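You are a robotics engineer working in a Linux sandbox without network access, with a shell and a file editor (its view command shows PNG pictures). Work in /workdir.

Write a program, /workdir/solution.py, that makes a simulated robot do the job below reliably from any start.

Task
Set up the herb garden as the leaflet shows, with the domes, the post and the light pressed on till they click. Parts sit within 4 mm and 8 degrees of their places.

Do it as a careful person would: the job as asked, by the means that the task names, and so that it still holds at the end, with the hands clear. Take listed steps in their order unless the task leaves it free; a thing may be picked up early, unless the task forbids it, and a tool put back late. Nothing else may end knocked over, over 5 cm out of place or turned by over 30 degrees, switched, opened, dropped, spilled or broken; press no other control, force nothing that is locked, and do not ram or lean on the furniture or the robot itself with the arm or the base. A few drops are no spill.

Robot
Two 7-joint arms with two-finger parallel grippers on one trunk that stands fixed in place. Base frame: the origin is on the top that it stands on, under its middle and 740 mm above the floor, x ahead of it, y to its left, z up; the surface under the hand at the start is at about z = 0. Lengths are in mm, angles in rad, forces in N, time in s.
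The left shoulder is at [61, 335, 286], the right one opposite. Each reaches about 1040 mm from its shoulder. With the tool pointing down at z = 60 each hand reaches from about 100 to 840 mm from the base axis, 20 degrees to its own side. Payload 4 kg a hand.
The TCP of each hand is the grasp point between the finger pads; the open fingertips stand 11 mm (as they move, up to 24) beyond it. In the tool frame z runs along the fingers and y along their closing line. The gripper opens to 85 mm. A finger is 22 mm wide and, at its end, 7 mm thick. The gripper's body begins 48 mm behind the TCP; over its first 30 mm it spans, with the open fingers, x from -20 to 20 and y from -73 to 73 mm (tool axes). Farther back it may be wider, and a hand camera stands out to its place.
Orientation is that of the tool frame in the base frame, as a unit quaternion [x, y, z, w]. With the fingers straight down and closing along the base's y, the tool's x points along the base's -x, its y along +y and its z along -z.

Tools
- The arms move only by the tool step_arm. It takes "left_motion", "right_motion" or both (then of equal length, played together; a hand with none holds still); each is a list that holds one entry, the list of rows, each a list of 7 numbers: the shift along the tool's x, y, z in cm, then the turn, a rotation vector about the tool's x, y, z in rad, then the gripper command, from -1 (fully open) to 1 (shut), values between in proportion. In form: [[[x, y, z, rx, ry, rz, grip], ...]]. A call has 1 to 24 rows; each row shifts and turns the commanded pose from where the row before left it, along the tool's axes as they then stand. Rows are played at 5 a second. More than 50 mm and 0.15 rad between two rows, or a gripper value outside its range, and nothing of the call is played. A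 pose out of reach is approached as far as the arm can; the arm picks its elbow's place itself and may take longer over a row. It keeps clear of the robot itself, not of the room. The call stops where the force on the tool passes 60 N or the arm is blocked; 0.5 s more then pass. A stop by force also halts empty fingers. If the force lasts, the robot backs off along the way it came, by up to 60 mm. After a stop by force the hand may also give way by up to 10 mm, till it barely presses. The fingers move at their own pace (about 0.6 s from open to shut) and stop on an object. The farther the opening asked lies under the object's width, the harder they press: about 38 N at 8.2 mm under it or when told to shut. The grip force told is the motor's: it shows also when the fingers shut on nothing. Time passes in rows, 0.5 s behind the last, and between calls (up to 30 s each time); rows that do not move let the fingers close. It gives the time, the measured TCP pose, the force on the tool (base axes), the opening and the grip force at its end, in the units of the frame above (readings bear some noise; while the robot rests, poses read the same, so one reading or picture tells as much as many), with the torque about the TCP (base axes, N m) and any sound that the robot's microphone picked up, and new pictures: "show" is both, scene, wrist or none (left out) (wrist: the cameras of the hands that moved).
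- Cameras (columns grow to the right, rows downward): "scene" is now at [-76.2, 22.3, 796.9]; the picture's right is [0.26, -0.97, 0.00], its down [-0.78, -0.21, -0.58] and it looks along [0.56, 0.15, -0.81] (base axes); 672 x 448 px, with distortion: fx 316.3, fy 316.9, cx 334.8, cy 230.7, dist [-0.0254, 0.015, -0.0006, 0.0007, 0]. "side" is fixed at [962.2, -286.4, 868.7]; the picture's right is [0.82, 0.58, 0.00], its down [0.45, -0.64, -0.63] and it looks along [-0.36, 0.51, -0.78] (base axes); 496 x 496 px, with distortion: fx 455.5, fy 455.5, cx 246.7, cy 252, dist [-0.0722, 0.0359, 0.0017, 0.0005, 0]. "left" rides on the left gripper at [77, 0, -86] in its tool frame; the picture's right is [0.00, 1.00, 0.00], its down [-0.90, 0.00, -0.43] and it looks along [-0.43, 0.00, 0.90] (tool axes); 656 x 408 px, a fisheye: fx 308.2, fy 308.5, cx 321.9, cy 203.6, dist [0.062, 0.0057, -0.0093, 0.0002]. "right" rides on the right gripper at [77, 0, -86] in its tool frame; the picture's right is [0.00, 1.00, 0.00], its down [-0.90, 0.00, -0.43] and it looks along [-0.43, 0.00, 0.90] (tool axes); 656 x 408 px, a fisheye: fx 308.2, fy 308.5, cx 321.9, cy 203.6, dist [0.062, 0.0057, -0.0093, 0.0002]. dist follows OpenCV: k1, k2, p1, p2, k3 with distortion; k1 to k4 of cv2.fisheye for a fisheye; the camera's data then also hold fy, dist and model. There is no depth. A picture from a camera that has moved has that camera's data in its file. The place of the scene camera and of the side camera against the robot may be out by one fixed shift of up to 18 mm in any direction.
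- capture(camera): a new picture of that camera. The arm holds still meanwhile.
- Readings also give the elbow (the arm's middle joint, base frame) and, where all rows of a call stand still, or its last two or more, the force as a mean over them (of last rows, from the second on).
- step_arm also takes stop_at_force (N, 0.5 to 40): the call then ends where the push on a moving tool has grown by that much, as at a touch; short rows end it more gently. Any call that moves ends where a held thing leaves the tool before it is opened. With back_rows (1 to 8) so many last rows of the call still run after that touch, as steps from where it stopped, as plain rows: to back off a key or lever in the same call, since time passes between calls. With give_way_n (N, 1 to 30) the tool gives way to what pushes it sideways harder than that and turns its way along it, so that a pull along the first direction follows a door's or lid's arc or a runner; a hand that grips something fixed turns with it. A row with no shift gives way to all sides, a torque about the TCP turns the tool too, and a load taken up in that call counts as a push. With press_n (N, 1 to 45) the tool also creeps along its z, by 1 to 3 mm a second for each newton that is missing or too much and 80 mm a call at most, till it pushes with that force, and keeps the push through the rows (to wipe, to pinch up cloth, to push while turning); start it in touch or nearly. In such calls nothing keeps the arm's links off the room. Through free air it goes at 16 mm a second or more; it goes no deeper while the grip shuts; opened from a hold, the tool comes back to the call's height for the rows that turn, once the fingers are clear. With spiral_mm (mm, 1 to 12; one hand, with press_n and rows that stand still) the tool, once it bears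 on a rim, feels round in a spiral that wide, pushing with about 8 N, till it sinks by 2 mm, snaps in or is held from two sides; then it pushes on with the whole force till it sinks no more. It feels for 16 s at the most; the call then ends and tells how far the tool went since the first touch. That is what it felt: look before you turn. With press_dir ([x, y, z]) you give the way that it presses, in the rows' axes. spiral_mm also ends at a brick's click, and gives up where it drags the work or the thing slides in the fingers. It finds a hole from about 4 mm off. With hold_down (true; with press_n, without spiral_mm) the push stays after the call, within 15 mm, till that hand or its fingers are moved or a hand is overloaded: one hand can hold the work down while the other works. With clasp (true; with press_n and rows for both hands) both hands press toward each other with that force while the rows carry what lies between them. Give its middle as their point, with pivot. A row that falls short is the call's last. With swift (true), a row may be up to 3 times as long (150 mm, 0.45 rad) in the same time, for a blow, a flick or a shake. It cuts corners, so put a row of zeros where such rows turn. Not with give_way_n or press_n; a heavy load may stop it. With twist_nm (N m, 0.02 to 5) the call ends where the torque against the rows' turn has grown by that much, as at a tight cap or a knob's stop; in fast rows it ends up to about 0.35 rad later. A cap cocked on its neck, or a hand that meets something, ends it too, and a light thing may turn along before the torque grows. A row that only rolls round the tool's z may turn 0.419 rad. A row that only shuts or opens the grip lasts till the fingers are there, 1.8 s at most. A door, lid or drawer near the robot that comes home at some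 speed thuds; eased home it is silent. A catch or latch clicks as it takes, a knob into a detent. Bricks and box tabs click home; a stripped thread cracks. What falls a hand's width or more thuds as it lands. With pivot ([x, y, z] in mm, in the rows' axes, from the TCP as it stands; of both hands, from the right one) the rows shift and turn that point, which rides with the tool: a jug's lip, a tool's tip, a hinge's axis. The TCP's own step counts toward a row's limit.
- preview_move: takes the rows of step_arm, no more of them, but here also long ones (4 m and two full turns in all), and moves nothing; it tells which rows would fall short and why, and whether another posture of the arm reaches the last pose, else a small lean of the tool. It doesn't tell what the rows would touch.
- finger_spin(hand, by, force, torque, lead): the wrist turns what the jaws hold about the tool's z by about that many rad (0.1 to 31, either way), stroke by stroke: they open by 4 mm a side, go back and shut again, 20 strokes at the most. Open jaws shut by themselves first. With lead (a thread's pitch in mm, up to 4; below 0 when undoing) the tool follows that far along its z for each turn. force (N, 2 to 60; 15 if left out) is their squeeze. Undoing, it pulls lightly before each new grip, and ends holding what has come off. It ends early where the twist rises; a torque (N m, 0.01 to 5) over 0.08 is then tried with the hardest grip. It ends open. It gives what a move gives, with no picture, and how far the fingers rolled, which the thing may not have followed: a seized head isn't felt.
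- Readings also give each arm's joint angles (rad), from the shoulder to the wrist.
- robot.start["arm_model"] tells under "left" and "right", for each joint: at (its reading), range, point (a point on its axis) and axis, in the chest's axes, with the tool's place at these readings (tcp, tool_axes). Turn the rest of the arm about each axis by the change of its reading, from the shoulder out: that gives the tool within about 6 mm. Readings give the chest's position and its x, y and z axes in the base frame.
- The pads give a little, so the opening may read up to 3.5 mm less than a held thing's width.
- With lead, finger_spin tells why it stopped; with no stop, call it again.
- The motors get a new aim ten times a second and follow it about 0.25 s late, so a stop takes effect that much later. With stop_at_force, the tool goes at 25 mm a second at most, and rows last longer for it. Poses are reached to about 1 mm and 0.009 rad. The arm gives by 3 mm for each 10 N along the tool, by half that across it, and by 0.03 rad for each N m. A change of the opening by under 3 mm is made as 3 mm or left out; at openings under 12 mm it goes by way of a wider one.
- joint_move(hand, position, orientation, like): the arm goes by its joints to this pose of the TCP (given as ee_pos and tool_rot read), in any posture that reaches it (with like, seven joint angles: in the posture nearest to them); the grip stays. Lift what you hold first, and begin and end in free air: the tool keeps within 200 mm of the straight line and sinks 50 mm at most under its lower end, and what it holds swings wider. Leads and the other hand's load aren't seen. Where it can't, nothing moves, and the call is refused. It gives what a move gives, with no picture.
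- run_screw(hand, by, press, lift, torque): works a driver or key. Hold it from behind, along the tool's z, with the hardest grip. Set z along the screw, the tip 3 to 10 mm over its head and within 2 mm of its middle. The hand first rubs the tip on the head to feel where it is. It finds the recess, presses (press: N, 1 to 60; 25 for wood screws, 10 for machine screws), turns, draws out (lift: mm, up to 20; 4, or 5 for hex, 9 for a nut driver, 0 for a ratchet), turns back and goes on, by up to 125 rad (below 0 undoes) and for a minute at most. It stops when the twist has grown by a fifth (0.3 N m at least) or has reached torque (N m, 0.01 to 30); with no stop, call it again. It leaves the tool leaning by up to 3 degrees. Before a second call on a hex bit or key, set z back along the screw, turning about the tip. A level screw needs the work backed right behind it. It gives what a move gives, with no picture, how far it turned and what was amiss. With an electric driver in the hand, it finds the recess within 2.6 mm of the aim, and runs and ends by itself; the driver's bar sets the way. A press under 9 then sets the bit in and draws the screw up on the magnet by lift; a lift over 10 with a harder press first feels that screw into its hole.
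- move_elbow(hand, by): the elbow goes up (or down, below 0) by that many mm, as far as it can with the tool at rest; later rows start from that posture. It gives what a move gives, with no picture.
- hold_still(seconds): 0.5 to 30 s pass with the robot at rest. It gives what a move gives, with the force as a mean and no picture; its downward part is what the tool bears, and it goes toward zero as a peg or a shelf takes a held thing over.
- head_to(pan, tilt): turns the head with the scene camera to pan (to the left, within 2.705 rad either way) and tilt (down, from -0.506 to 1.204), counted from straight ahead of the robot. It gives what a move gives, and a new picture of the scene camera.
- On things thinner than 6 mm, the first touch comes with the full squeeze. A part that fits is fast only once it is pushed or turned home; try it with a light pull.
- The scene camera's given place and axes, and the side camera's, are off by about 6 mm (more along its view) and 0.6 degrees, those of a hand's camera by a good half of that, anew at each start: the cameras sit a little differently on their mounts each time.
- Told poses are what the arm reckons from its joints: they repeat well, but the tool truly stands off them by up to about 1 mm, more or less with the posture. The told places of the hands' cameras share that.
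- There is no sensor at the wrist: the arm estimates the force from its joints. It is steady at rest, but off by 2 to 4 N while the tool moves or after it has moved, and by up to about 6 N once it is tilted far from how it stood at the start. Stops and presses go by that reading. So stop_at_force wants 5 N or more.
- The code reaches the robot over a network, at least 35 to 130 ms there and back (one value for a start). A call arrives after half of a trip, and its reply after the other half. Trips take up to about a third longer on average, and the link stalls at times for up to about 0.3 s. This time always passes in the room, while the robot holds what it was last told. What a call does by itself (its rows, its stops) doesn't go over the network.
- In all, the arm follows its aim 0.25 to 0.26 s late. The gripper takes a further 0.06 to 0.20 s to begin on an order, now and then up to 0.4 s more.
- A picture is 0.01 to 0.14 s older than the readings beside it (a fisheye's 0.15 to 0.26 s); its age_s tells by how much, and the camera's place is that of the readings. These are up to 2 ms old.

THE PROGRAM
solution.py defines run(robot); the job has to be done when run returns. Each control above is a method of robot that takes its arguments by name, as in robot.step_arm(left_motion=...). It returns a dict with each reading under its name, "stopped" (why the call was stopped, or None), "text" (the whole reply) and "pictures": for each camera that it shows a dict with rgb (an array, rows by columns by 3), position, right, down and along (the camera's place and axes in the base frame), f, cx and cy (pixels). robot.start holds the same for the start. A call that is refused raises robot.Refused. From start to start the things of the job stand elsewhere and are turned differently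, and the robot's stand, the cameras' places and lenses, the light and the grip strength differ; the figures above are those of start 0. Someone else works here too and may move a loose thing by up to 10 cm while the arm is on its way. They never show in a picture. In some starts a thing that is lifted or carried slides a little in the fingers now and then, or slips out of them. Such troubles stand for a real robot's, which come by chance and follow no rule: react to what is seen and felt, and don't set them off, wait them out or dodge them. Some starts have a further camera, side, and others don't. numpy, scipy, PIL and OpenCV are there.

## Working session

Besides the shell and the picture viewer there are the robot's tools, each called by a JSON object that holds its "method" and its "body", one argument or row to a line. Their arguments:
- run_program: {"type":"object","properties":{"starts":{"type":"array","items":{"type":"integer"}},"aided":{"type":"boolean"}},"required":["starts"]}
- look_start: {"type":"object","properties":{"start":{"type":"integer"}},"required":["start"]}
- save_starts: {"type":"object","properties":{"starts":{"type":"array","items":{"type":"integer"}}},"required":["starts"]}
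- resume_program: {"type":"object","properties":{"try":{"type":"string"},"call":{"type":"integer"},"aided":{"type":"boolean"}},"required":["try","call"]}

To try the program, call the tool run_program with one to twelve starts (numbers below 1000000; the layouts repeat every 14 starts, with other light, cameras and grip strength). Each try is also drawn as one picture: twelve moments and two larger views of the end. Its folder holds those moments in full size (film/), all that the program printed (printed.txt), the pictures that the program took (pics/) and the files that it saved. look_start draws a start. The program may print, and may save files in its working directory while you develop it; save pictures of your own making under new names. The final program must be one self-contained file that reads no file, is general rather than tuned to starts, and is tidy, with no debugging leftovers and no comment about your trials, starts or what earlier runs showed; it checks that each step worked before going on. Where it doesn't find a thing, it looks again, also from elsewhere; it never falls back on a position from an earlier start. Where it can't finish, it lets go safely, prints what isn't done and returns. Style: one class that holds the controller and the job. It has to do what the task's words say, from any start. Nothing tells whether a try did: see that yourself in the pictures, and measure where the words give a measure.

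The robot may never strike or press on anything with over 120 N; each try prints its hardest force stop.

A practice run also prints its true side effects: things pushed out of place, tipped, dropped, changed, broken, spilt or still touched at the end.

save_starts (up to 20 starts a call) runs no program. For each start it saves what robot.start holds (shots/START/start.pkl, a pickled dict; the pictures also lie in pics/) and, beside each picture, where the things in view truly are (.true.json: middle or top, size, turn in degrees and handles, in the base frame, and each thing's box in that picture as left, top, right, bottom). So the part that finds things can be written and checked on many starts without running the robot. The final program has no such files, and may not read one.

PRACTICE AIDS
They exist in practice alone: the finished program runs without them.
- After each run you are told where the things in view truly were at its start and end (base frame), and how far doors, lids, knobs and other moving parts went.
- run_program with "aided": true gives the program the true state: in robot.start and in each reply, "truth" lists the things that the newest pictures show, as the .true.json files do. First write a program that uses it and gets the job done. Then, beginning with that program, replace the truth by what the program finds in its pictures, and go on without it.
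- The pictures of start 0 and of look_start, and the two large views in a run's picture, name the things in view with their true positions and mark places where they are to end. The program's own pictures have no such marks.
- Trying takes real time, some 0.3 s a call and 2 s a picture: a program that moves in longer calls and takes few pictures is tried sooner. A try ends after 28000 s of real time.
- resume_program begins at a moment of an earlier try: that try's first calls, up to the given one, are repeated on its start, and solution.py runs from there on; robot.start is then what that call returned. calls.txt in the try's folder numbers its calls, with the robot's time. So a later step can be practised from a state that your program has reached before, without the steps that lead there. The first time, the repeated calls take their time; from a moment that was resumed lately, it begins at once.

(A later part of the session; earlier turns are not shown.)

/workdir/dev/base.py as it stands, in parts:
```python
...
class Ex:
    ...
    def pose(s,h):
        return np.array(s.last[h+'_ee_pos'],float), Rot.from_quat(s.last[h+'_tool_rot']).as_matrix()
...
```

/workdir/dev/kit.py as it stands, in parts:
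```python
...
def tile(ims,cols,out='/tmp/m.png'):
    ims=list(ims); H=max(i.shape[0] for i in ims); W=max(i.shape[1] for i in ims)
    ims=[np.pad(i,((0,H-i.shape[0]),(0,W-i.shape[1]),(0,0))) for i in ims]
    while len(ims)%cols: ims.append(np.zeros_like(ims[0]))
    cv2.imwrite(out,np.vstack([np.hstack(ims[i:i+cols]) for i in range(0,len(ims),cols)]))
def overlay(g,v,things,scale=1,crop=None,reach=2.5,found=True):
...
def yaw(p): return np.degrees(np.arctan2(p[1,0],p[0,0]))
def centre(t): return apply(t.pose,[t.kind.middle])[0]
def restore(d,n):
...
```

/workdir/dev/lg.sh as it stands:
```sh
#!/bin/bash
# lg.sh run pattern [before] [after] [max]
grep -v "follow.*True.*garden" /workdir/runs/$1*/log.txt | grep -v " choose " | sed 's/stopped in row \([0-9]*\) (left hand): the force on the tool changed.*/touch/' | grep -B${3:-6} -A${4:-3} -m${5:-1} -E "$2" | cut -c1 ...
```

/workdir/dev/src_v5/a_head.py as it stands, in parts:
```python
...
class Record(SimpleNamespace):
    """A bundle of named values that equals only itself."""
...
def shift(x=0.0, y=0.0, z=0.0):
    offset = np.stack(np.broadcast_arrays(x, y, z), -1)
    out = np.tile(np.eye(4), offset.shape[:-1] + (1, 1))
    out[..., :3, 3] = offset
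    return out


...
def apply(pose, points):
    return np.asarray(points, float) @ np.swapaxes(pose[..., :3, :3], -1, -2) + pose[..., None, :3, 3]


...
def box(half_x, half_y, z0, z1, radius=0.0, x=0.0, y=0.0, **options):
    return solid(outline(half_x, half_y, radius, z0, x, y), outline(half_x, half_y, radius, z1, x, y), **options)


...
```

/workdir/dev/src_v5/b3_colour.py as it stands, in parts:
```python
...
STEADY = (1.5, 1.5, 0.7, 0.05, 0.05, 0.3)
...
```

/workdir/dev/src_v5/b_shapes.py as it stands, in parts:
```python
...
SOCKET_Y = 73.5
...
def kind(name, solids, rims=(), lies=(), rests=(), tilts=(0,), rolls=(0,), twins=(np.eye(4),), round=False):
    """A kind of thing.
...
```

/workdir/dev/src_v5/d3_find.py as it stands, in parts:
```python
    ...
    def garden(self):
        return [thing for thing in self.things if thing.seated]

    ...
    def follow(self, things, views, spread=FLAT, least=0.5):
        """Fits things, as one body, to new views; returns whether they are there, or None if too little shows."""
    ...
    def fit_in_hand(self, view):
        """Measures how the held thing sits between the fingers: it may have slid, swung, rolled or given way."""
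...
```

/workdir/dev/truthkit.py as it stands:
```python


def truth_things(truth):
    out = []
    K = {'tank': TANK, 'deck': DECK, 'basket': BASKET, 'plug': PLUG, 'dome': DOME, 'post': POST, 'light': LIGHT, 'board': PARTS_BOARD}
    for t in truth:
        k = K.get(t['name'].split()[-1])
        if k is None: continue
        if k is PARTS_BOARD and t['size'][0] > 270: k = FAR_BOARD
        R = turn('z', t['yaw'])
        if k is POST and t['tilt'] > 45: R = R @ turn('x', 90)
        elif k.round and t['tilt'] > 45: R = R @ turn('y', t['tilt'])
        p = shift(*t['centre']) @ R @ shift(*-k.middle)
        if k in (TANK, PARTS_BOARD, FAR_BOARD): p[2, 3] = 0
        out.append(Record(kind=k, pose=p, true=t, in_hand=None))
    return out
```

{"method": "run_program", "body": {
  "starts": [60,63,64,65,66,67],
  "aided": true
}}

```text
start 60: the program ran to its end; ended at 758 s after 464 calls; force stops 0; side effects: none; picture: runs/030_start60/film.png
truly, at the start (base frame, mm): herb garden tank middle [577.0, 220.0, 39.0], turned 77.0 degrees; grow deck middle [830.0, 183.0, 22.0], turned -93.0 degrees; grow basket middle [235.0, 127.0, 36.0], turned 26.0 degrees; peat plug middle [311.0, 283.0, 38.0], turned 175.0 degrees; grow basket middle [459.0, 189.0, 20.0], turned -75.0 degrees; peat plug middle [201.0, 345.0, 38.0], turned -169.0 degrees; grow basket middle [402.0, 104.0, 36.0], turned 171.0 degrees; peat plug middle [295.0, 104.0, 38.0], turned 175.0 degrees; grow dome middle [402.0, 348.0, 21.0], turned -63.0 degrees; grow dome middle [244.0, 214.0, 25.0], turned 33.0 degrees; grow dome middle [189.0, 46.0, 23.0], turned -32.0 degrees; lamp post middle [178.0, 205.0, 24.0], turned -5.0 degrees; grow light middle [983.0, 167.0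, 21.0], turned -92.0 degrees; herb garden leaflet middle [522.0, -92.0, 133.0], turned 178.0 degrees; herb garden parts board middle [281.0, 196.0, 12.0], turned 175.0 degrees
truly, at the end (base frame, mm): herb garden tank middle [577.0, 220.0, 39.0], turned 77.0 degrees; grow deck middle [593.0, 216.0, 84.0], turned -103.0 degrees; grow basket middle [593.0, 215.0, 69.0], turned 122.0 degrees; peat plug middle [574.0, 132.0, 74.0], turned 122.0 degrees; grow basket middle [610.0, 299.0, 69.0], turned -133.0 degrees; peat plug middle [609.0, 300.0, 74.0], turned -102.0 degrees; grow basket middle [573.0, 132.0, 69.0], turned 128.0 degrees; peat plug middle [593.0, 216.0, 74.0], turned -146.0 degrees; grow dome middle [610.0, 299.0, 101.0], turned -70.0 degrees; grow dome middle [593.0, 215.0, 101.0], turned 137.0 degrees; grow dome middle [573.0, 132.0, 101.0], turned -65.0 degrees; lamp post middle [521.0, 233.0, 150.0], turned 77.0 degrees; grow light middle [562.0, 223.0, 242.0], turned 77.0 degrees; herb garden leaflet middle [522.0, -92.0, 133.0], turned 178.0 degrees
Setback: moved: dome
The herb garden is set up. | sim 758 real 635

start 63: the program ran to its end; ended at 338 s after 174 calls; force stops 0; side effects: none; picture: runs/030_start63/film.png
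truly, at the start (base frame, mm): herb garden tank middle [591.0, 217.0, 39.0], turned 99.0 degrees; grow deck middle [812.0, 189.0, 22.0], turned -78.0 degrees; grow basket middle [384.0, 300.0, 36.0], turned 100.0 degrees; peat plug middle [231.0, 289.0, 38.0], turned -8.0 degrees; grow basket middle [394.0, 222.0, 36.0], turned 141.0 degrees; peat plug middle [305.0, 197.0, 38.0], turned 175.0 degrees; grow basket middle [371.0, 145.0, 36.0], turned 170.0 degrees; peat plug middle [317.0, 362.0, 28.0], turned -108.0 degrees; grow dome middle [194.0, 365.0, 23.0], turned 137.0 degrees; grow dome middle [235.0, 176.0, 25.0], turned -77.0 degrees; grow dome middle [145.0, 58.0, 20.0], turned 104.0 degrees; lamp post middle [180.0, 208.0, 24.0], turned -5.0 degrees; grow light middle [1012.0, 204.0, 23.0], turned 132.0 degrees; herb garden leaflet middle [517.0, -101.0, 133.0], turned 178.0 degrees; herb garden parts board middle [283.0, 199.0, 12.0], turned 175.0 degrees
truly, at the end (base frame, mm): herb garden tank middle [554.0, 269.0, 39.0], turned 98.0 degrees; grow deck middle [570.0, 271.0, 84.0], turned -83.0 degrees; grow basket middle [384.0, 300.0, 36.0], turned 100.0 degrees; peat plug middle [231.0, 289.0, 38.0], turned -8.0 degrees; grow basket middle [394.0, 222.0, 36.0], turned 141.0 degrees; peat plug middle [305.0, 197.0, 38.0], turned 175.0 degrees; grow basket middle [371.0, 145.0, 36.0], turned 170.0 degrees; peat plug middle [317.0, 362.0, 28.0], turned -108.0 degrees; grow dome middle [194.0, 365.0, 23.0], turned 137.0 degrees; grow dome middle [235.0, 176.0, 25.0], turned -77.0 degrees; grow dome middle [145.0, 58.0, 20.0], turned 104.0 degrees; lamp post middle [180.0, 208.0, 24.0], turned -5.0 degrees; grow light middle [1018.0, 200.0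, 22.0], turned 117.0 degrees; herb garden leaflet middle [517.0, -101.0, 133.0], turned 178.0 degrees
Setback: moved: tank
Setback: a pose is out of reach
Setback: a pose is out of reach
Setback: a pose is out of reach
Setback: a pose is out of reach
Setback: a pose is out of reach
Setback: a pose is out of reach
Setback: a pose is out of reach
Not done: basket, basket, basket, plug, plug, plug, dome, dome, dome, post, light | sim 338 real 355

start 64: the program ran to its end; ended at 632 s after 433 calls; force stops 0; side effects: none; picture: runs/030_start64/film.png
truly, at the start (base frame, mm): herb garden tank middle [558.0, 177.0, 39.0], turned -83.0 degrees; grow deck middle [821.0, 218.0, 22.0], turned -91.0 degrees; grow basket middle [352.0, 302.0, 36.0], turned 71.0 degrees; peat plug middle [187.0, 364.0, 28.0], turned -5.0 degrees; grow basket middle [369.0, 202.0, 36.0], turned -180.0 degrees; peat plug middle [297.0, 202.0, 38.0], turned -180.0 degrees; grow basket middle [394.0, 104.0, 36.0], turned -120.0 degrees; peat plug middle [327.0, 120.0, 38.0], turned 179.0 degrees; grow dome middle [248.0, 329.0, 25.0], turned 20.0 degrees; grow dome middle [229.0, 202.0, 25.0], turned -180.0 degrees; grow dome middle [229.0, 112.0, 25.0], turned -180.0 degrees; lamp post middle [171.0, 202.0, 24.0], turned 0.0 degrees; grow light middle [1027.0, 222.0, 21.0], turned -165.0 degrees; herb garden leaflet middle [587.0, -88.0, 133.0], turned -178.0 degrees; herb garden parts board middle [275.0, 202.0, 12.0], turned -180.0 degrees
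truly, at the end (base frame, mm): herb garden tank middle [558.0, 177.0, 39.0], turned -83.0 degrees; grow deck middle [542.0, 174.0, 84.0], turned -83.0 degrees; grow basket middle [530.0, 259.0, 69.0], turned 28.0 degrees; peat plug middle [541.0, 175.0, 74.0], turned 68.0 degrees; grow basket middle [553.0, 89.0, 69.0], turned 147.0 degrees; peat plug middle [553.0, 89.0, 74.0], turned 140.0 degrees; grow basket middle [542.0, 175.0, 69.0], turned -135.0 degrees; peat plug middle [530.0, 260.0, 74.0], turned -153.0 degrees; grow dome middle [530.0, 259.0, 101.0], turned 93.0 degrees; grow dome middle [542.0, 175.0, 101.0], turned -94.0 degrees; grow dome middle [553.0, 89.0, 101.0], turned -167.0 degrees; lamp post middle [614.0, 184.0, 150.0], turned -83.0 degrees; grow light middle [572.0, 179.0, 241.0], turned -83.0 degrees; herb garden leaflet middle [587.0, -88.0, 133.0], turned -178.0 degrees
The herb garden is set up. | sim 632 real 595

start 65: the program ran to its end; ended at 622 s after 420 calls; force stops 0; side effects: none; picture: runs/030_start65/film.png
truly, at the start (base frame, mm): herb garden tank middle [571.0, 224.0, 39.0], turned -55.0 degrees; grow deck middle [802.0, 230.0, 22.0], turned -92.0 degrees; grow basket middle [325.0, 310.0, 36.0], turned -65.0 degrees; peat plug middle [230.0, 282.0, 38.0], turned -176.0 degrees; grow basket middle [362.0, 196.0, 36.0], turned -179.0 degrees; peat plug middle [290.0, 196.0, 38.0], turned -179.0 degrees; grow basket middle [363.0, 106.0, 36.0], turned -179.0 degrees; peat plug middle [155.0, 59.0, 38.0], turned 43.0 degrees; grow dome middle [213.0, 359.0, 21.0], turned 127.0 degrees; grow dome middle [222.0, 195.0, 25.0], turned -179.0 degrees; grow dome middle [223.0, 105.0, 25.0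], turned -179.0 degrees; lamp post middle [164.0, 194.0, 24.0], turned 1.0 degrees; grow light middle [1013.0, 240.0, 21.0], turned -99.0 degrees; herb garden leaflet middle [487.0, -90.0, 133.0], turned 175.0 degrees; herb garden parts board middle [268.0, 195.0, 12.0], turned -179.0 degrees
truly, at the end (base frame, mm): herb garden tank middle [571.0, 224.0, 39.0], turned -55.0 degrees; grow deck middle [558.0, 214.0, 84.0], turned -55.0 degrees; grow basket middle [558.0, 213.0, 69.0], turned -85.0 degrees; peat plug middle [511.0, 285.0, 74.0], turned 166.0 degrees; grow basket middle [607.0, 143.0, 69.0], turned -175.0 degrees; peat plug middle [559.0, 212.0, 74.0], turned -156.0 degrees; grow basket middle [511.0, 284.0, 69.0], turned -164.0 degrees; peat plug middle [608.0, 143.0, 74.0], turned 94.0 degrees; grow dome middle [511.0, 284.0, 101.0], turned 71.0 degrees; grow dome middle [558.0, 213.0, 101.0], turned 114.0 degrees; grow dome middle [607.0, 143.0, 101.0], turned -139.0 degrees; lamp post middle [618.0, 256.0, 150.0], turned -55.0 degrees; grow light middle [583.0, 232.0, 242.0], turned -55.0 degrees; herb garden leaflet middle [487.0, -90.0, 133.0], turned 175.0 degrees
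The herb garden is set up. | sim 622 real 577

start 66: the program ran to its end; ended at 806 s after 517 calls; force stops 0; side effects: none; picture: runs/030_start66/film.png
truly, at the start (base frame, mm): herb garden tank middle [526.0, 233.0, 39.0], turned 90.0 degrees; grow deck middle [753.0, 180.0, 22.0], turned -76.0 degrees; grow basket middle [377.0, 320.0, 36.0], turned -39.0 degrees; peat plug middle [276.0, 316.0, 38.0], turned -166.0 degrees; grow basket middle [351.0, 194.0, 36.0], turned 178.0 degrees; peat plug middle [351.0, 246.0, 38.0], turned -92.0 degrees; grow basket middle [348.0, 104.0, 36.0], turned 178.0 degrees; peat plug middle [276.0, 107.0, 38.0], turned 178.0 degrees; grow dome middle [215.0, 364.0, 21.0], turned -68.0 degrees; grow dome middle [211.0, 199.0, 25.0], turned 178.0 degrees; grow dome middle [208.0, 109.0, 25.0], turned 178.0 degrees; lamp post middle [154.0, 202.0, 24.0], turned -2.0 degrees; grow light middle [940.0, 276.0, 21.0], turned -26.0 degrees; herb garden leaflet middle [642.0, -105.0, 133.0], turned -178.0 degrees; herb garden parts board middle [257.0, 198.0, 12.0], turned 178.0 degrees
truly, at the end (base frame, mm): herb garden tank middle [526.0, 233.0, 39.0], turned 90.0 degrees; grow deck middle [542.0, 233.0, 84.0], turned -90.0 degrees; grow basket middle [543.0, 147.0, 69.0], turned -88.0 degrees; peat plug middle [543.0, 232.0, 74.0], turned 147.0 degrees; grow basket middle [542.0, 319.0, 69.0], turned 168.0 degrees; peat plug middle [542.0, 319.0, 74.0], turned -71.0 degrees; grow basket middle [542.0, 233.0, 69.0], turned 154.0 degrees; peat plug middle [542.0, 148.0, 74.0], turned -141.0 degrees; grow dome middle [542.0, 233.0, 101.0], turned 175.0 degrees; grow dome middle [542.0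, 319.0, 101.0], turned -55.0 degrees; grow dome middle [543.0, 147.0, 101.0], turned 165.0 degrees; lamp post middle [469.0, 233.0, 150.0], turned 90.0 degrees; grow light middle [511.0, 233.0, 242.0], turned 90.0 degrees; herb garden leaflet middle [642.0, -105.0, 133.0], turned -178.0 degrees
Setback: no clear way for the arm
Setback: the post doesn't go in
Setback: the post doesn't go in
The herb garden is set up. | sim 806 real 725

start 67: the program ran to its end; ended at 702 s after 459 calls; force stops 0; side effects: none; picture: runs/030_start67/film.png
truly, at the start (base frame, mm): herb garden tank middle [607.0, 170.0, 39.0], turned 87.0 degrees; grow deck middle [800.0, 183.0, 22.0], turned 86.0 degrees; grow basket middle [300.0, 376.0, 19.0], turned 139.0 degrees; peat plug middle [158.0, 323.0, 38.0], turned 15.0 degrees; grow basket middle [396.0, 220.0, 36.0], turned -14.0 degrees; peat plug middle [221.0, 174.0, 38.0], turned 26.0 degrees; grow basket middle [393.0, 139.0, 36.0], turned 78.0 degrees; peat plug middle [302.0, 103.0, 38.0], turned -179.0 degrees; grow dome middle [229.0, 281.0, 25.0], turned -179.0 degrees; grow dome middle [401.0, 348.0, 20.0], turned 24.0 degrees; grow dome middle [234.0, 101.0, 25.0], turned -179.0 degrees; lamp post middle [174.0, 190.0, 24.0], turned 1.0 degrees; grow light middle [1018.0, 181.0, 19.0], turned -28.0 degrees; herb garden leaflet middle [619.0, -96.0, 133.0], turned -176.0 degrees; herb garden parts board middle [278.0, 193.0, 12.0], turned -179.0 degrees
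truly, at the end (base frame, mm): herb garden tank middle [607.0, 170.0, 39.0], turned 87.0 degrees; grow deck middle [624.0, 169.0, 84.0], turned 87.0 degrees; grow basket middle [620.0, 83.0, 69.0], turned -49.0 degrees; peat plug middle [624.0, 168.0, 74.0], turned -128.0 degrees; grow basket middle [624.0, 169.0, 69.0], turned -58.0 degrees; peat plug middle [629.0, 255.0, 74.0], turned 7.0 degrees; grow basket middle [628.0, 254.0, 69.0], turned 40.0 degrees; peat plug middle [620.0, 82.0, 74.0], turned -156.0 degrees; grow dome middle [628.0, 254.0, 101.0], turned -40.0 degrees; grow dome middle [624.0, 169.0, 101.0], turned -61.0 degrees; grow dome middle [620.0, 83.0, 101.0], turned 138.0 degrees; lamp post middle [550.0, 172.0, 150.0], turned 88.0 degrees; grow light middle [592.0, 170.0, 242.0], turned 86.0 degrees; herb garden leaflet middle [619.0, -96.0, 133.0], turned -176.0 degrees
Setback: the post doesn't go in
The herb garden is set up. | sim 702 real 634
```

```bash
cd /workdir && W=190 dev/lg.sh 030_start63 "moved: tank" 10 22 1; echo; W=190 dev/lg.sh 030_start66 "Setback" 9 2 3; echo; W=190 dev/lg.sh 030_start67 "Setback" 12 12 1
```

```text
  69.2    plug at [316.  361.9  28. ] tilt 0.0 yaw 14.7 | err [-0.6 -1.3 -0. ] true tilt 0 yaw -108
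  69.2    dome at [145.9  58.3  19.8] tilt 15.0 yaw -40.0 | err [ 1.4 -0.9 -0.3] true tilt 15 yaw 104
  69.2    leaflet at [ 515.8 -102.2  134. ] tilt 0.0 yaw -1.7 | err [-0.8 -2.4  1. ] true tilt 0 yaw 178
  69.2 FETCH deck at [811.4 189.3  21.5] tilt 0.0 yaw 101.9 | err [-0.2 -1.  -0.5] true tilt 0 yaw -78 grip at [43.   3.5 38.3] lean 8 head 12 w 5.0
 104.9   follow v12 True agree 0.87->0.87/154 moved [ 0.3 -0.3 -0.2] 0.1 deck at [811.7 189.   21.3] tilt 0.1 yaw 101.9 | err [ 0.1 -1.3 -0.8] true tilt 0 yaw -78
 108.0   follow v13 True agree 0.79->0.85/140 moved [-0.8  0.   0. ] 0.2 deck at [810.8 189.   21.3] tilt 0.2 yaw 101.9 | err [-0.8 -1.2 -0.7] true tilt 0 yaw -78
 114.2   in hand v14 agree 0.88/145 w 4.8 [ 0.  -0.1  0.3] [ 0.1  0.1 -0.1] deck at [810.4 189.3  64.7] tilt 0.3 yaw 101.9 | err [-0.2 -0.9 -0.3] true tilt 0 yaw -78
 114.2 INSERT deck 0 lean 8 head 9
 118.5   in hand v15 agree 0.87/143 w 4.8 [-0.3 -0.1 -0.1] [ 0.1 -0.1  0.1] deck at [605.8 219.4 118.9] tilt 0.4 yaw 98.8 | err [-0.8 -0.8 -0.1] true tilt 1 yaw -81
 118.5   follow v15 False agree 0.12->0.12/69 moved [0. 0. 0.] 0.0 garden
Setback: moved: tank
 142.5   follow v19 False agree 0.15->0.15/265 moved [0. 0. 0.] 0.0 tank at [590.6 218.2  39. ] tilt 0.0 yaw 98.6 | err [ 37. -52.   0.] true tilt 0 yaw 98
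 142.5 find_missing 4 views up to v19 False ['lost']
 203.8   follow v31 False agree 0.16->0.16/725 moved [0. 0. 0.] 0.0 tank at [590.6 218.2  39. ] tilt 0.0 yaw 98.6 | err [ 37. -52.   0.] true tilt 0 yaw 98
 203.8 find_missing 16 views up to v31 True ['tank at [553.1 270.1  39. ] tilt 0.0 yaw 97.7 | err [-0.5 -0.1 -0. ] true tilt 0 yaw 98']
 203.8 INSERT deck 0 lean 8 head 8
 211.9   in hand v32 agree 0.87/143 w 5.3 [ 0.4  0.1 -0. ] [ 1.  0. -0.] deck at [569.1 272.9 117.4] tilt 1.2 yaw 97.9 | err [-0.4 -0.3 -0.7] true tilt 1 yaw -82
 215.0      {'stop_at_force': 7} off [ 0.7 -0.9  1.1] F [-3.2 -1.5  0.2] w 4.8  touch
 216.4      {'press_n': 3} off [ 0.7 -0.9  1.1] F [-3.3 -1.5  2.2] w 4.8   
 222.2   follow v34 True agree 0.73->0.88/149 moved [-1.5 -0.3 -0.7] 1.1 deck at [568.4 271.9  82.8] tilt 1.1 yaw 97.5 | err [-1.1 -0.3 -1.2] true tilt 0 yaw -83
 242.3   follow v37 True agree 0.77->0.78/470 moved [ 0.6 -0.5 -0. ] 0.2 tank at [553.6 269.6  39. ] tilt 0.0 yaw 97.5 | err [ 0.1 -0.6 -0. ] true tilt 0 yaw 98
 242.3 garden tank 0.68/142 deck 0.82/328
 242.3 FETCH light at [1012.1  205.4   23.3] tilt 7.3 yaw 132.4 | err [0.6 0.2 0.2] true tilt 7 yaw 132 grip at [ 0.  93.9 23.4] lean 54 head 18 w 38.0
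 255.1   follow v38 True agree 0.84->0.87/136 moved [-0.  -1.   0.1] 0.1 light at [1012.1  204.4   23.3] tilt 7.2 yaw 132.4 | err [ 0.5 -0.9  0.3] true tilt 7 yaw 132
 258.1   follow v39 True agree 0.89->0.89/145 moved [-0.1 -0.2 -0. ] 0.1 light at [1012.   204.2   23.3] tilt 7.2 yaw 132.4 | err [ 0.5 -1.   0.3] true tilt 7 yaw 132
 267.6   in hand v40 agree 0.16/129 w 40.0 [-0.1 -0.   0. ] [  0.2 -15.4  -0.6] light at [1012.4  185.5   52.6] tilt 23.1 yaw 109.1 | err [  2.9 -13.7   0.6] true tilt 29 yaw 123
 267.6 SETDOWN [1033.1  224.7    9.1] 132
Setback: a pose is out of reach
 274.6 SETDOWN [1033.1  224.7    9.1] 132
Setback: a pose is out of reach
 280.1 SETDOWN [1033.1  224.7    9.1] 132
Setback: a pose is out of reach
 285.5 SETDOWN [1033.1  224.7    9.1] 132

 510.2   follow v79 True agree 0.67->0.73/89 moved [ 1.4 -0.2  0.3] 0.3 post at [152.  201.8  24.9] tilt 90.0 yaw -2.2 | err [ 0.9 -2.   0.9] true tilt 90 yaw -2
 513.5   follow v80 True agree 0.73->0.73/89 moved [ 0.2  0.1 -0. ] 0.1 post at [152.2 201.9  24.8] tilt 90.1 yaw -2.2 | err [ 1.1 -1.9  0.8] true tilt 90 yaw -2
 521.7   in hand v81 agree 0.64/69 w 21.8 [-0.2  0.4  0.5] [-0.5 -0.1  0.5] post at [152.1 203.4  69.4] tilt 90.2 yaw -2.4 | err [ 1.  -1.4  0.4] true tilt 90 yaw -2
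 521.7 SETDOWN [435.1  75.2   0. ] 145
 532.0   in hand v82 agree 0.77/70 w 21.8 [-0.2 -0.1  0.3] [ 1.2 -0.1 -0.2] post at [434.7  75.7 144.2] tilt 0.2 yaw 145.9 | err [ 1.7 -0.2  1.1] true tilt 0 yaw 146
 535.8   in hand v83 agree 0.74/69 w 21.8 [-0.2  0.1  0.1] [ 0.3 -0.  -0. ] post at [435.1  75.3 106.9] tilt 0.2 yaw 145.8 | err [ 2.  -0.5  0.9] true tilt 0 yaw 146
 539.3      {'stop_at_force': 5} [426.7  63.2 123.2] F [-0.1  0.2  1.1] w 21.8  touch
 544.0   follow v84 True agree 0.68->0.70/94 moved [ 0.1  0.1 -0. ] 1.1 post at [436.6  74.7  99.5] tilt 0.1 yaw 146.2 | err [ 2.6 -0.1 -0.5] true tilt 0 yaw 145
 544.0 FETCH post at [436.6  74.7  99.5] tilt 0.1 yaw 146.2 | err [ 2.6 -0.1 -0.5] true tilt 0 yaw 145 grip at [ -0.   -0.  199.1] lean 0 head -34 w 14.0
Setback: no clear way for the arm
 548.9 FETCH post at [436.6  74.7  99.5] tilt 0.1 yaw 146.2 | err [ 2.6 -0.1 -0.5] true tilt 0 yaw 145 grip at [ -3.8  -0.  198.4] lean 20 head -34 w 14.0
 555.4   follow v85 True agree 0.71->0.88/55 moved [-2.1  0.2  0. ] 1.8 post at [434.5  74.9  99.5] tilt 0.1 yaw 144.5 | err [ 0.4  0.1 -0.5] true tilt 0 yaw 145
 559.0   follow v86 True agree 0.89->0.89/63 moved [-0.6  0.4 -0. ] 0.1 post at [433.8  75.4  99.5] tilt 0.1 yaw 144.4 | err [-0.2  0.5 -0.5] true tilt 0 yaw 145
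 566.6   in hand v87 agree 0.93/50 w 12.9 [-0.1  0.3  0. ] [0.3 0.1 0.5] post at [433.4  75.7 144.6] tilt 0.5 yaw 143.8 | err [-0.7  0.9 -0.4] true tilt 1 yaw 144
 566.6 INSERT post 10 lean 20 head -90
 571.4   in hand v88 agree 0.77/50 w 12.9 [-0.4  0.1  0. ] [ 0.1 -0.4  0.1] post at [466.  236.3 204.5] tilt 0.4 yaw 90.0 | err [ 1.   2.5 -0.6] true tilt 0 yaw 91
 576.7      {'stop_at_force': 7} off [ 0.5 -0.6 28. ] F [-0.8  0.7 -0.5] w 12.9  touch
 578.9      {'press_n': 10} off [ 1.1 -0.9 27.9] F [-1.4  1.2  9.3] w 12.9   
 595.7      {'press_n': 12, 'spiral_mm': 4} off [ 0.9 -0.7 27. ] F [-0.8  2.8  6. ] w 12.9   
 597.1      {'press_n': 3} off [ 0.8 -1.1 27. ] F [1.2 1.8 3.3] w 12.9   
Setback: the post doesn't go in
 619.6   follow v91 True agree 0.77->0.80/518 moved [ 0.5 -1.  -0. ] 0.2 tank at [524.2 234.3  39. ] tilt 0.0 yaw 90.2 | err [ 1.1 -0.5 -0. ] true tilt 0 yaw 90
 619.6 garden tank 0.64/120 deck 0.92/192 basket 0.77/20 plug 0.00/0 dome 0.76/46 basket 0.65/15 plug 0.00/0 dome 0.73/62 basket 0.74/30 plug 0.00/0 dome 0.82/32
 619.6 INSERT post 10 lean 20 head -89
 625.8   in hand v92 agree 0.77/50 w 12.9 [-0.1  0.  -0. ] [-0.1  0.1  0.2] post at [466.  233.3 204. ] tilt 0.5 yaw 90.3 | err [ 0.9  3.4 -1. ] true tilt 1 yaw 91
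 631.1      {'stop_at_force': 7} off [ 0.3  1.2 27.4] F [-1.3  1.8  0.5] w 12.9  touch
 633.3      {'press_n': 10} off [ 0.1  0.9 27.4] F [-2.5  2.3  9.7] w 12.9   
 650.1      {'press_n': 12, 'spiral_mm': 4} off [ 2.   0.6 26.3] F [-1.5 -0.6  8.5] w 13.3   
 651.5      {'press_n': 3} off [ 1.9  0.9 26.4] F [-0.7 -0.3  2.4] w 12.9   
Setback: the post doesn't go in
 673.8   follow v95 True agree 0.80->0.80/510 moved [-0.   0.2 -0. ] 0.1 tank at [524.1 234.5  39. ] tilt 0.0 yaw 90.3 | err [ 1.1 -0.4 -0. ] true tilt 0 yaw 90
 673.8 garden tank 0.65/116 deck 0.92/192 basket 0.74/20 plug 0.00/0 dome 0.76/45 basket 0.56/14 plug 0.00/0 dome 0.74/62 basket 0.74/30 plug 0.00/0 dome 0.82/31

 540.0      {'stop_at_force': 5} [520.2 280.2 122. ] F [0.2 0.4 1.1] w 22.0  touch
 544.6   follow v86 True agree 0.71->0.72/94 moved [-0.   1.1 -0. ] 0.6 post at [523.8 296.5  99.5] tilt 0.0 yaw 170.5 | err [ 0.5  1.5 -0.6] true tilt 0 yaw 172
 544.6 FETCH post at [523.8 296.5  99.5] tilt 0.0 yaw 170.5 | err [ 0.5  1.5 -0.6] true tilt 0 yaw 172 grip at [ -0.   -0.  199.1] lean 0 head -10 w 14.0
 552.0   follow v87 True agree 0.60->0.87/40 moved [-1.3 -1.6 -0. ] 0.1 post at [522.5 294.9  99.5] tilt 0.0 yaw 170.3 | err [-0.7 -0.1 -0.6] true tilt 0 yaw 172
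 555.5   follow v88 True agree 0.89->0.90/46 moved [-0.2 -0.1 -0. ] 0.2 post at [522.4 294.7  99.4] tilt 0.1 yaw 170.1 | err [-0.9 -0.3 -0.6] true tilt 0 yaw 172
 561.2   in hand v89 agree 0.90/33 w 13.1 [0.  0.1 0.1] [-0.1 -0.1  0.3] post at [522.2 294.4 144.4] tilt 0.2 yaw 169.9 | err [-1.1  0.4 -0.6] true tilt 0 yaw 170
 561.2 INSERT post 10 lean 0 head -92
 566.1   in hand v90 agree 0.74/33 w 13.1 [-0.1  0.1  0. ] [ 0.  -0.2  0.2] post at [550.2 173.7 203.3] tilt 0.6 yaw 87.1 | err [-0.   2.7 -0.8] true tilt 0 yaw 87
 569.8      {'stop_at_force': 7} off [ 1.4 -1.4 27.7] F [-0.5 -0.2  1.8] w 12.7  touch
 572.0      {'press_n': 10} off [ 1.9 -1.6 27.7] F [-1.3  0.4  9.7] w 12.7   
 588.7      {'press_n': 12, 'spiral_mm': 4} off [ 2.1 -3.  27. ] F [-0.4 -1.1  8. ] w 12.7   
 590.1      {'press_n': 3} off [ 1.9 -1.9 26.8] F [-0.2 -1.6  2.7] w 12.7   
Setback: the post doesn't go in
 608.8   follow v93 True agree 0.68->0.71/525 moved [ 0.7 -0.8 -0. ] 0.1 tank at [608.2 170.   39. ] tilt 0.0 yaw 87.2 | err [ 1. -1. -0.] true tilt 0 yaw 87
 608.8 garden tank 0.68/131 deck 0.79/179 basket 0.70/21 plug 0.00/0 dome 0.61/56 basket 0.69/21 plug 0.00/0 dome 0.60/44 basket 0.70/30 plug 0.00/0 dome 0.60/43
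 608.8 INSERT post 10 lean 0 head -92
 612.3   in hand v94 agree 0.76/33 w 12.7 [ 0.2 -0.   0. ] [ 0.1  0.3 -0.1] post at [550.2 173.3 204.6] tilt 0.4 yaw 87.2 | err [-0.1  1.3 -1.5] true tilt 0 yaw 88
 616.2      {'stop_at_force': 7} off [-0.1  0.9 23.9] F [-1.4  0.3 -0.6] w 12.7  touch
 618.4      {'press_n': 10} off [ 0.2  0.6 24.2] F [-2.8  1.1  9.4] w 12.7   
 621.2      {'press_n': 12, 'spiral_mm': 4} off [1.3 0.1 0.3] F [-1.6  0.6  1.7] w 12.7  stopped in row 2 (left hand): it sank and bears again, or is held from two sides; the comm 
 623.0      {'press_n': 30} off [ 2.7 -0.7 -1.5] F [-7.3  2.6 28.4] w 13.1 heard: snap  
 624.4      {'press_n': 3} off [ 1.2  0.8 -1.7] F [-1.9  1.6  2.4] w 12.7   
 628.6   follow v95 True agree 0.72->0.80/37 moved [-1.3 -1.9  0.4] 1.0 post at [550.5 172.3 149.7] tilt 1.0 yaw 87.3 | err [ 0.2 -0.7 -0.3] true tilt 0 yaw 88
 644.2   follow v98 True agree 0.73->0.75/609 moved [-0.5  0.4 -0.7] 0.0 tank at [607.7 170.5  38.3] tilt 0.0 yaw 87.2 | err [ 0.5 -0.5 -0.7] true tilt 0 yaw 87
 644.2 post top [550.8 172.8 249. ] -> [550.2 173.9 248.4] post at [550.3 173.6 148.9] tilt 0.2 yaw 86.5 | err [ 0.   0.6 -1.2] true tilt 0 yaw 88
```

```bash
cd /workdir && for d in runs/02[6789]_* runs/030_*; do echo -n "${d#runs/} "; awk '/INSERT post/{f=1;n=0; printf "\n   %s %s |", $6,$8; next} f&&/in hand/{match($0,/err \[[^]]*\]/); printf " %s", substr($0,RSTART,RLENGTH)} f&&/follow/&&n==0{match($0,/moved \[[^]]*\]/); printf " %s", substr($0,RSTART,RLENGTH); n=1} f&&/off \[/{match($0,/off \[[^]]*\]/); s=substr($0,RSTART+5,RLENGTH-6); k=split(s,a," "); printf " %s%s", ($0~/spiral/?"S":""), a[k]; last=s} f&&/press_n.: 3\}/{printf " end[%s]", last; f=0}' $d/log.txt; echo; done | grep -v "^$" | cut -c1-170
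```

```text
026_start4 
026_start42 
026_start43 
   0 -77 | err [ 0.3 -0.3  1.5] moved [ 1.4  0.5 -0.6] 3.2 3. 2. 1.7 end[ 2.1 -0.3  1.7]
026_start45 
026_start46 
026_start50 
027_start42 
   21 -87 | err [-0.1  0.  -1.1] moved [-0.2  0.4 -0.3] 1.3 -0.2 -0.2 end[ 1.4 -1.6 -0.2]
027_start43 
   0 103 | err [-0.2 -0.4 -0.8] moved [ 0.3 -0.6 -0.4] 0.8 -0.4 -0.5 end[ 0.6 -0.3 -0.5]
027_start46 
   10 77 | err [ 0.2 -0.   1.4] moved [ 0.6 -0.6 -0.3] 26.7 3.2 1.9 1.8 end[ 0.9 -0.5  1.8]
027_start50 
   0 -83 | err [ 0.3  0.1 -1.1] moved [ 1.1  1.3 -0.8] 1.3 -0.2 -0.2 end[ 0.6 -0.2 -0.2]
028_start51 
   0 -55 | err [-0.7  0.1 -1.1] moved [-1.1 -1.3 -0.5] 1.4 -0.4 -0.1 end[-0.8 -2.  -0.1]
028_start52 
028_start53 
   0 87 | err [ 0.3  0.  -0.7] moved [ 1.4 -0.3 -0.6] 1.1 -1.1 -0.9 end[ 1.8 -0.6 -0.9]
028_start54 
   20 180 | err [ 0.6  1.1 -1.3] moved [ 0.4  1.4 -0.5] 1.1 -1.1 -1.3 end[ 5.   1.6 -1.3]
028_start55 
028_start56 
   0 -87 | err [-0.1 -0.4 -1. ] moved [ 0.4 -0.2 -0.8] 0.8 -0.7 -1.3 end[ 0.3 -0.6 -1.3]
028_start57 
028_start58 
   0 61 | err [ 1.2 -0.9 -0.4] moved [-0.1 -0.1 -0.6] 1.1 -2.3 -2.3 end[ 1.3 -0.3 -2.3]
028_start59 
028_start60 
028_start61 
   19 93 | err [  0.8  -4.1 -10.1] moved [-0.9 -0.4 -0.2] 17.8 17.7 S17.5 17.6 end[-0.7 -0.5 17.6]
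   19 92 | err [ 0.1 -3.1 -6.5] moved [-1.2  0.4 -0.1] -3.4 -6. -6.1 end[ 0.4 -1.8 -6.1]
028_start62 
   0 -80 | err [-0.5 -0.8 -1.4] moved [-0.6  1.1 -0.8] 0.9 -1.1 -1. end[-0.1 -0.5 -1. ]
029_start52 
   20 -90 | err [0.4 0.8 2.9] moved [-0.3  0.9 -0. ] 5. 4.9 3.6 4.1 end[1.  0.4 4.1]
029_start55 
   10 75 | err [-0.1 -0.3 -0.9] moved [ 0.2  0.  -0.6] 1.3 -0.3 -0.3 end[ 1.3  0.4 -0.3]
029_start57 
   20 103 | err [ 0.3 -0.9 -1. ] moved [ 0.9 -0.7 -0.3] 1.4 0.2 0.1 end[ 1.1 -0.6  0.1]
029_start59 
   0 1 | err [ 0.  -0.5 -0.3] moved [ 0.5 -0.4 -0.6] 1.4 -0.2 -0.2 end[ 2.6 -1.  -0.2]
029_start60 
029_start63 
030_start60 
   10 77 | err [ 0.6 -0.1 -1.3] moved [ 0.7 -1.  -0.6] 1.1 -1.1 -1.3 end[ 1.1 -1.2 -1.3]
030_start63 
030_start64 
   0 -83 | err [-0.2  0.3 -1.1] moved [-1.2  0.2 -0.5] 1.2 -0.3 -0.3 end[-0.4 -0.4 -0.3]
030_start65 
   0 -56 | err [-0.6  0.1 -0.5] moved [-0.6 -1.2 -0.9] 1.1 -0.1 -0.1 end[ 2.1 -0.5 -0.1]
030_start66 
   20 -90 | err [ 1.   2.5 -0.6] moved [ 0.6 -0.3 -0.5] 28. 27.9 S27. 27. end[ 0.8 -1.1 27. ]
   20 -89 | err [ 0.9  3.4 -1. ] moved [ 0.2  0.5 -0.5] 27.4 27.4 S26.3 26.4 end[ 1.9  0.9 26.4]
   0 90 | err [ 1.8 -0.5 -0.9] moved [ 0.  -0.7 -0.3] 1.3 -0. -0. end[ 2.2 -1.  -0. ]
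030_start67 
   0 -92 | err [-0.   2.7 -0.8] moved [ 1.1 -1.   0. ] 27.7 27.7 S27. 26.8 end[ 1.9 -1.9 26.8]
   0 -92 | err [-0.1  1.3 -1.5] moved [ 0.5  0.2 -0. ] 23.9 24.2 S0.3 -1.5 -1.7 end[ 1.2  0.8 -1.7]
```

```bash
cd /workdir && cat dev/show.py; python - <<'E'
exec(open('/workdir/dev/kit.py').read())
ims=[]
for d,n in (('runs/030_start66',88),('runs/030_start66',92),('runs/030_start67',90)):
    g,v,r=restore(d,n); g.fit_in_hand(v); g.follow(g.garden(),[v],STEADY,0.35)
    t=Record(pose=g.tank.pose@shift(0,SOCKET_Y,78),kind=kind('x',[box(35,35,0,30)]))
    ims.append(overlay(g,v,[g.held,g.tank,g.seats[0].thing],480,[t])); 
    ims.append(overlay(g,v,[],480,[t]))
tile(ims[::2]+ims[1::2],3)
E
```

```text
exec(open('/workdir/dev/kit.py').read())
# usage: show.py run kind n1 n2 ... [full]
d=glob.glob('/workdir/runs/'+sys.argv[1]+'*')[0]; kind_=sys.argv[2]; ims=[]
full='full' in sys.argv; plain='plain' in sys.argv
for n in [int(a) for a in sys.argv[3:] if a.isdigit()]:
    g,v,r=restore(d,n)
    T=[t for t in g.things if t.kind.name==kind_ and t.pose is not None]
    if g.held in T: g.fit_in_hand(v); T=[g.held]
    T=sorted(T,key=lambda t:np.linalg.norm(centre(t)-v.tool[:3,3]))[:1]
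    if full: im=overlay(g,v,[] if plain else T,0.8)
    else:
        c=Record(kind=Record(corners=np.vstack([T[0].kind.corners+o for o in ([12,12,12],[-12,-12,-12],[12,-12,-12],[-12,12,12])])),pose=T[0].pose)
        im=overlay(g,v,[] if plain else T,400,crop=[c],found=False)
    cv2.putText(im,str(n),(4,16),0,.6,(0,255,255),2); ims.append(im)
tile(ims,2 if full else 3)
```

View /tmp/m.png

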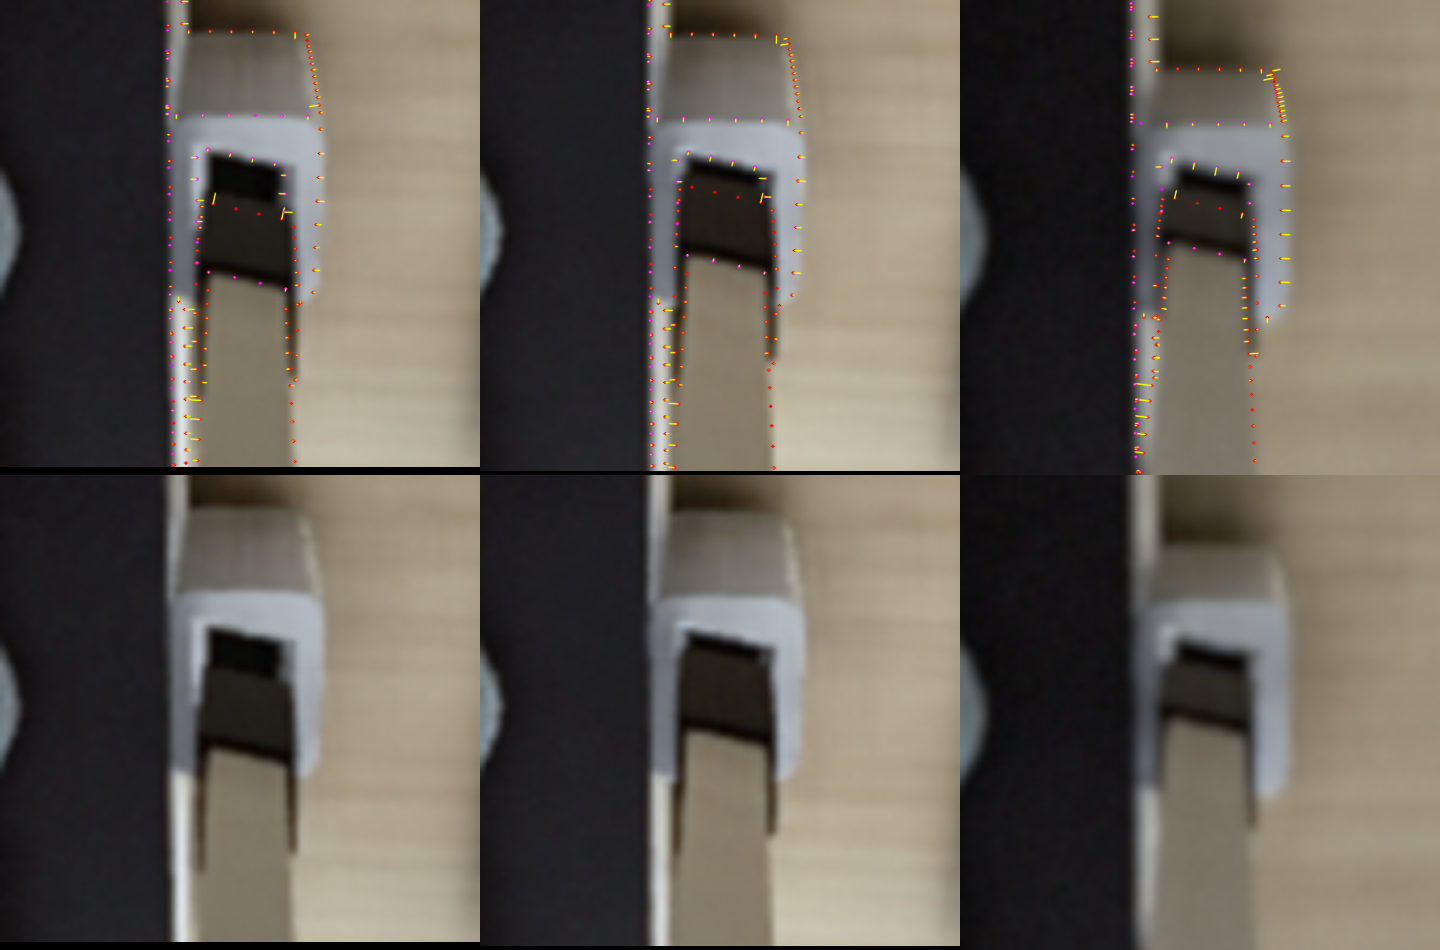

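```bash
cd /workdir && python - <<'E'
exec(open('/workdir/dev/kit.py').read())
ims=[]
for d,n in (('runs/030_start66',88),('runs/030_start66',92),('runs/030_start67',90),('runs/030_start64',None)):
    if n is None: break
    g,v,r=restore(d,n); b=g.held.in_hand; g.fit_in_hand(v); p0=g.tank.pose; g.follow(g.garden(),[v],STEADY,0.35)
    T={u['name']:u for u in r['truth']}
    for k in ('lamp post','herb garden tank'): print({a:b for a,b in T[k].items() if a not in('box',)})
    print('tank',centre(g.tank),yaw(g.tank.pose),'post',centre(g.held),'axis',g.held.pose[:3,2]*57.3,'foot',g.held.pose[:3,3],'socket',apply(g.tank.pose,[[0,SOCKET_Y,78]]))
    print('top in hand',apply(g.held.in_hand,[[0,0,199],[0,0,0]]), 'as gripped',apply(g.as_gripped,[[0,0,199],[0,0,0]]))
    ims.append(overlay(g,v,[g.held,g.tank,g.seats[0].thing],1.6)[:,250:800])
tile(ims,3)
E
```

```text
{'name': 'lamp post', 'centre': [468.0, 232.0, 205.0], 'size': [28.0, 18.0, 200.0], 'yaw': 91.0, 'tilt': 0, 'foot_top_z': [105.0, 305.0]}
{'name': 'herb garden tank', 'centre': [526.0, 233.0, 39.0], 'size': [270.0, 148.0, 78.0], 'yaw': 90.0, 'tilt': 0, 'foot_top_z': [0.0, 78.0]}
tank [524.3  235.03  38.5 ] 89.9374853621925 post [466.05 236.35 204.46] axis [ 0.26 -0.32 57.3 ] foot [465.6  236.89 104.96] socket [[466.8  235.09  77.5 ]]
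top in hand [[ -4.63   0.27   0.83]
 [ 62.55  -0.13 188.15]] as gripped [[ -3.76   0.     0.73]
 [ 64.3   -0.   187.72]]
{'name': 'lamp post', 'centre': [468.0, 228.0, 205.0], 'size': [28.0, 18.0, 200.0], 'yaw': 91.0, 'tilt': 1, 'foot_top_z': [105.0, 305.0]}
{'name': 'herb garden tank', 'centre': [526.0, 233.0, 39.0], 'size': [270.0, 148.0, 78.0], 'yaw': 90.0, 'tilt': 0, 'foot_top_z': [0.0, 78.0]}
tank [524.41 234.86  38.53] 90.10485419684822 post [465.97 233.27 204.02] axis [ 0.03  0.45 57.3 ] foot [465.92 232.48 104.53] socket [[466.91 234.76  77.54]]
top in hand [[ -4.69   0.29   0.83]
 [ 62.82   0.54 188.03]] as gripped [[ -3.76   0.     0.73]
 [ 64.3   -0.   187.72]]
{'name': 'lamp post', 'centre': [550.0, 170.0, 204.0], 'size': [28.0, 18.0, 200.0], 'yaw': 87.0, 'tilt': 0, 'foot_top_z': [104.0, 304.0]}
{'name': 'herb garden tank', 'centre': [607.0, 170.0, 39.0], 'size': [270.0, 148.0, 78.0], 'yaw': 87.0, 'tilt': 0, 'foot_top_z': [0.0, 78.0]}
tank [608.62 169.87  39.05] 87.32871285721541 post [550.23 173.72 203.29] axis [-0.12 -0.56 57.3 ] foot [550.43 174.7  103.79] socket [[551.18 172.54  78.05]]
top in hand [[ -0.12   0.18   0.24]
 [ -0.94   0.4  199.24]] as gripped [[ -0.     0.     0.06]
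 [ -0.    -0.   199.06]]
```

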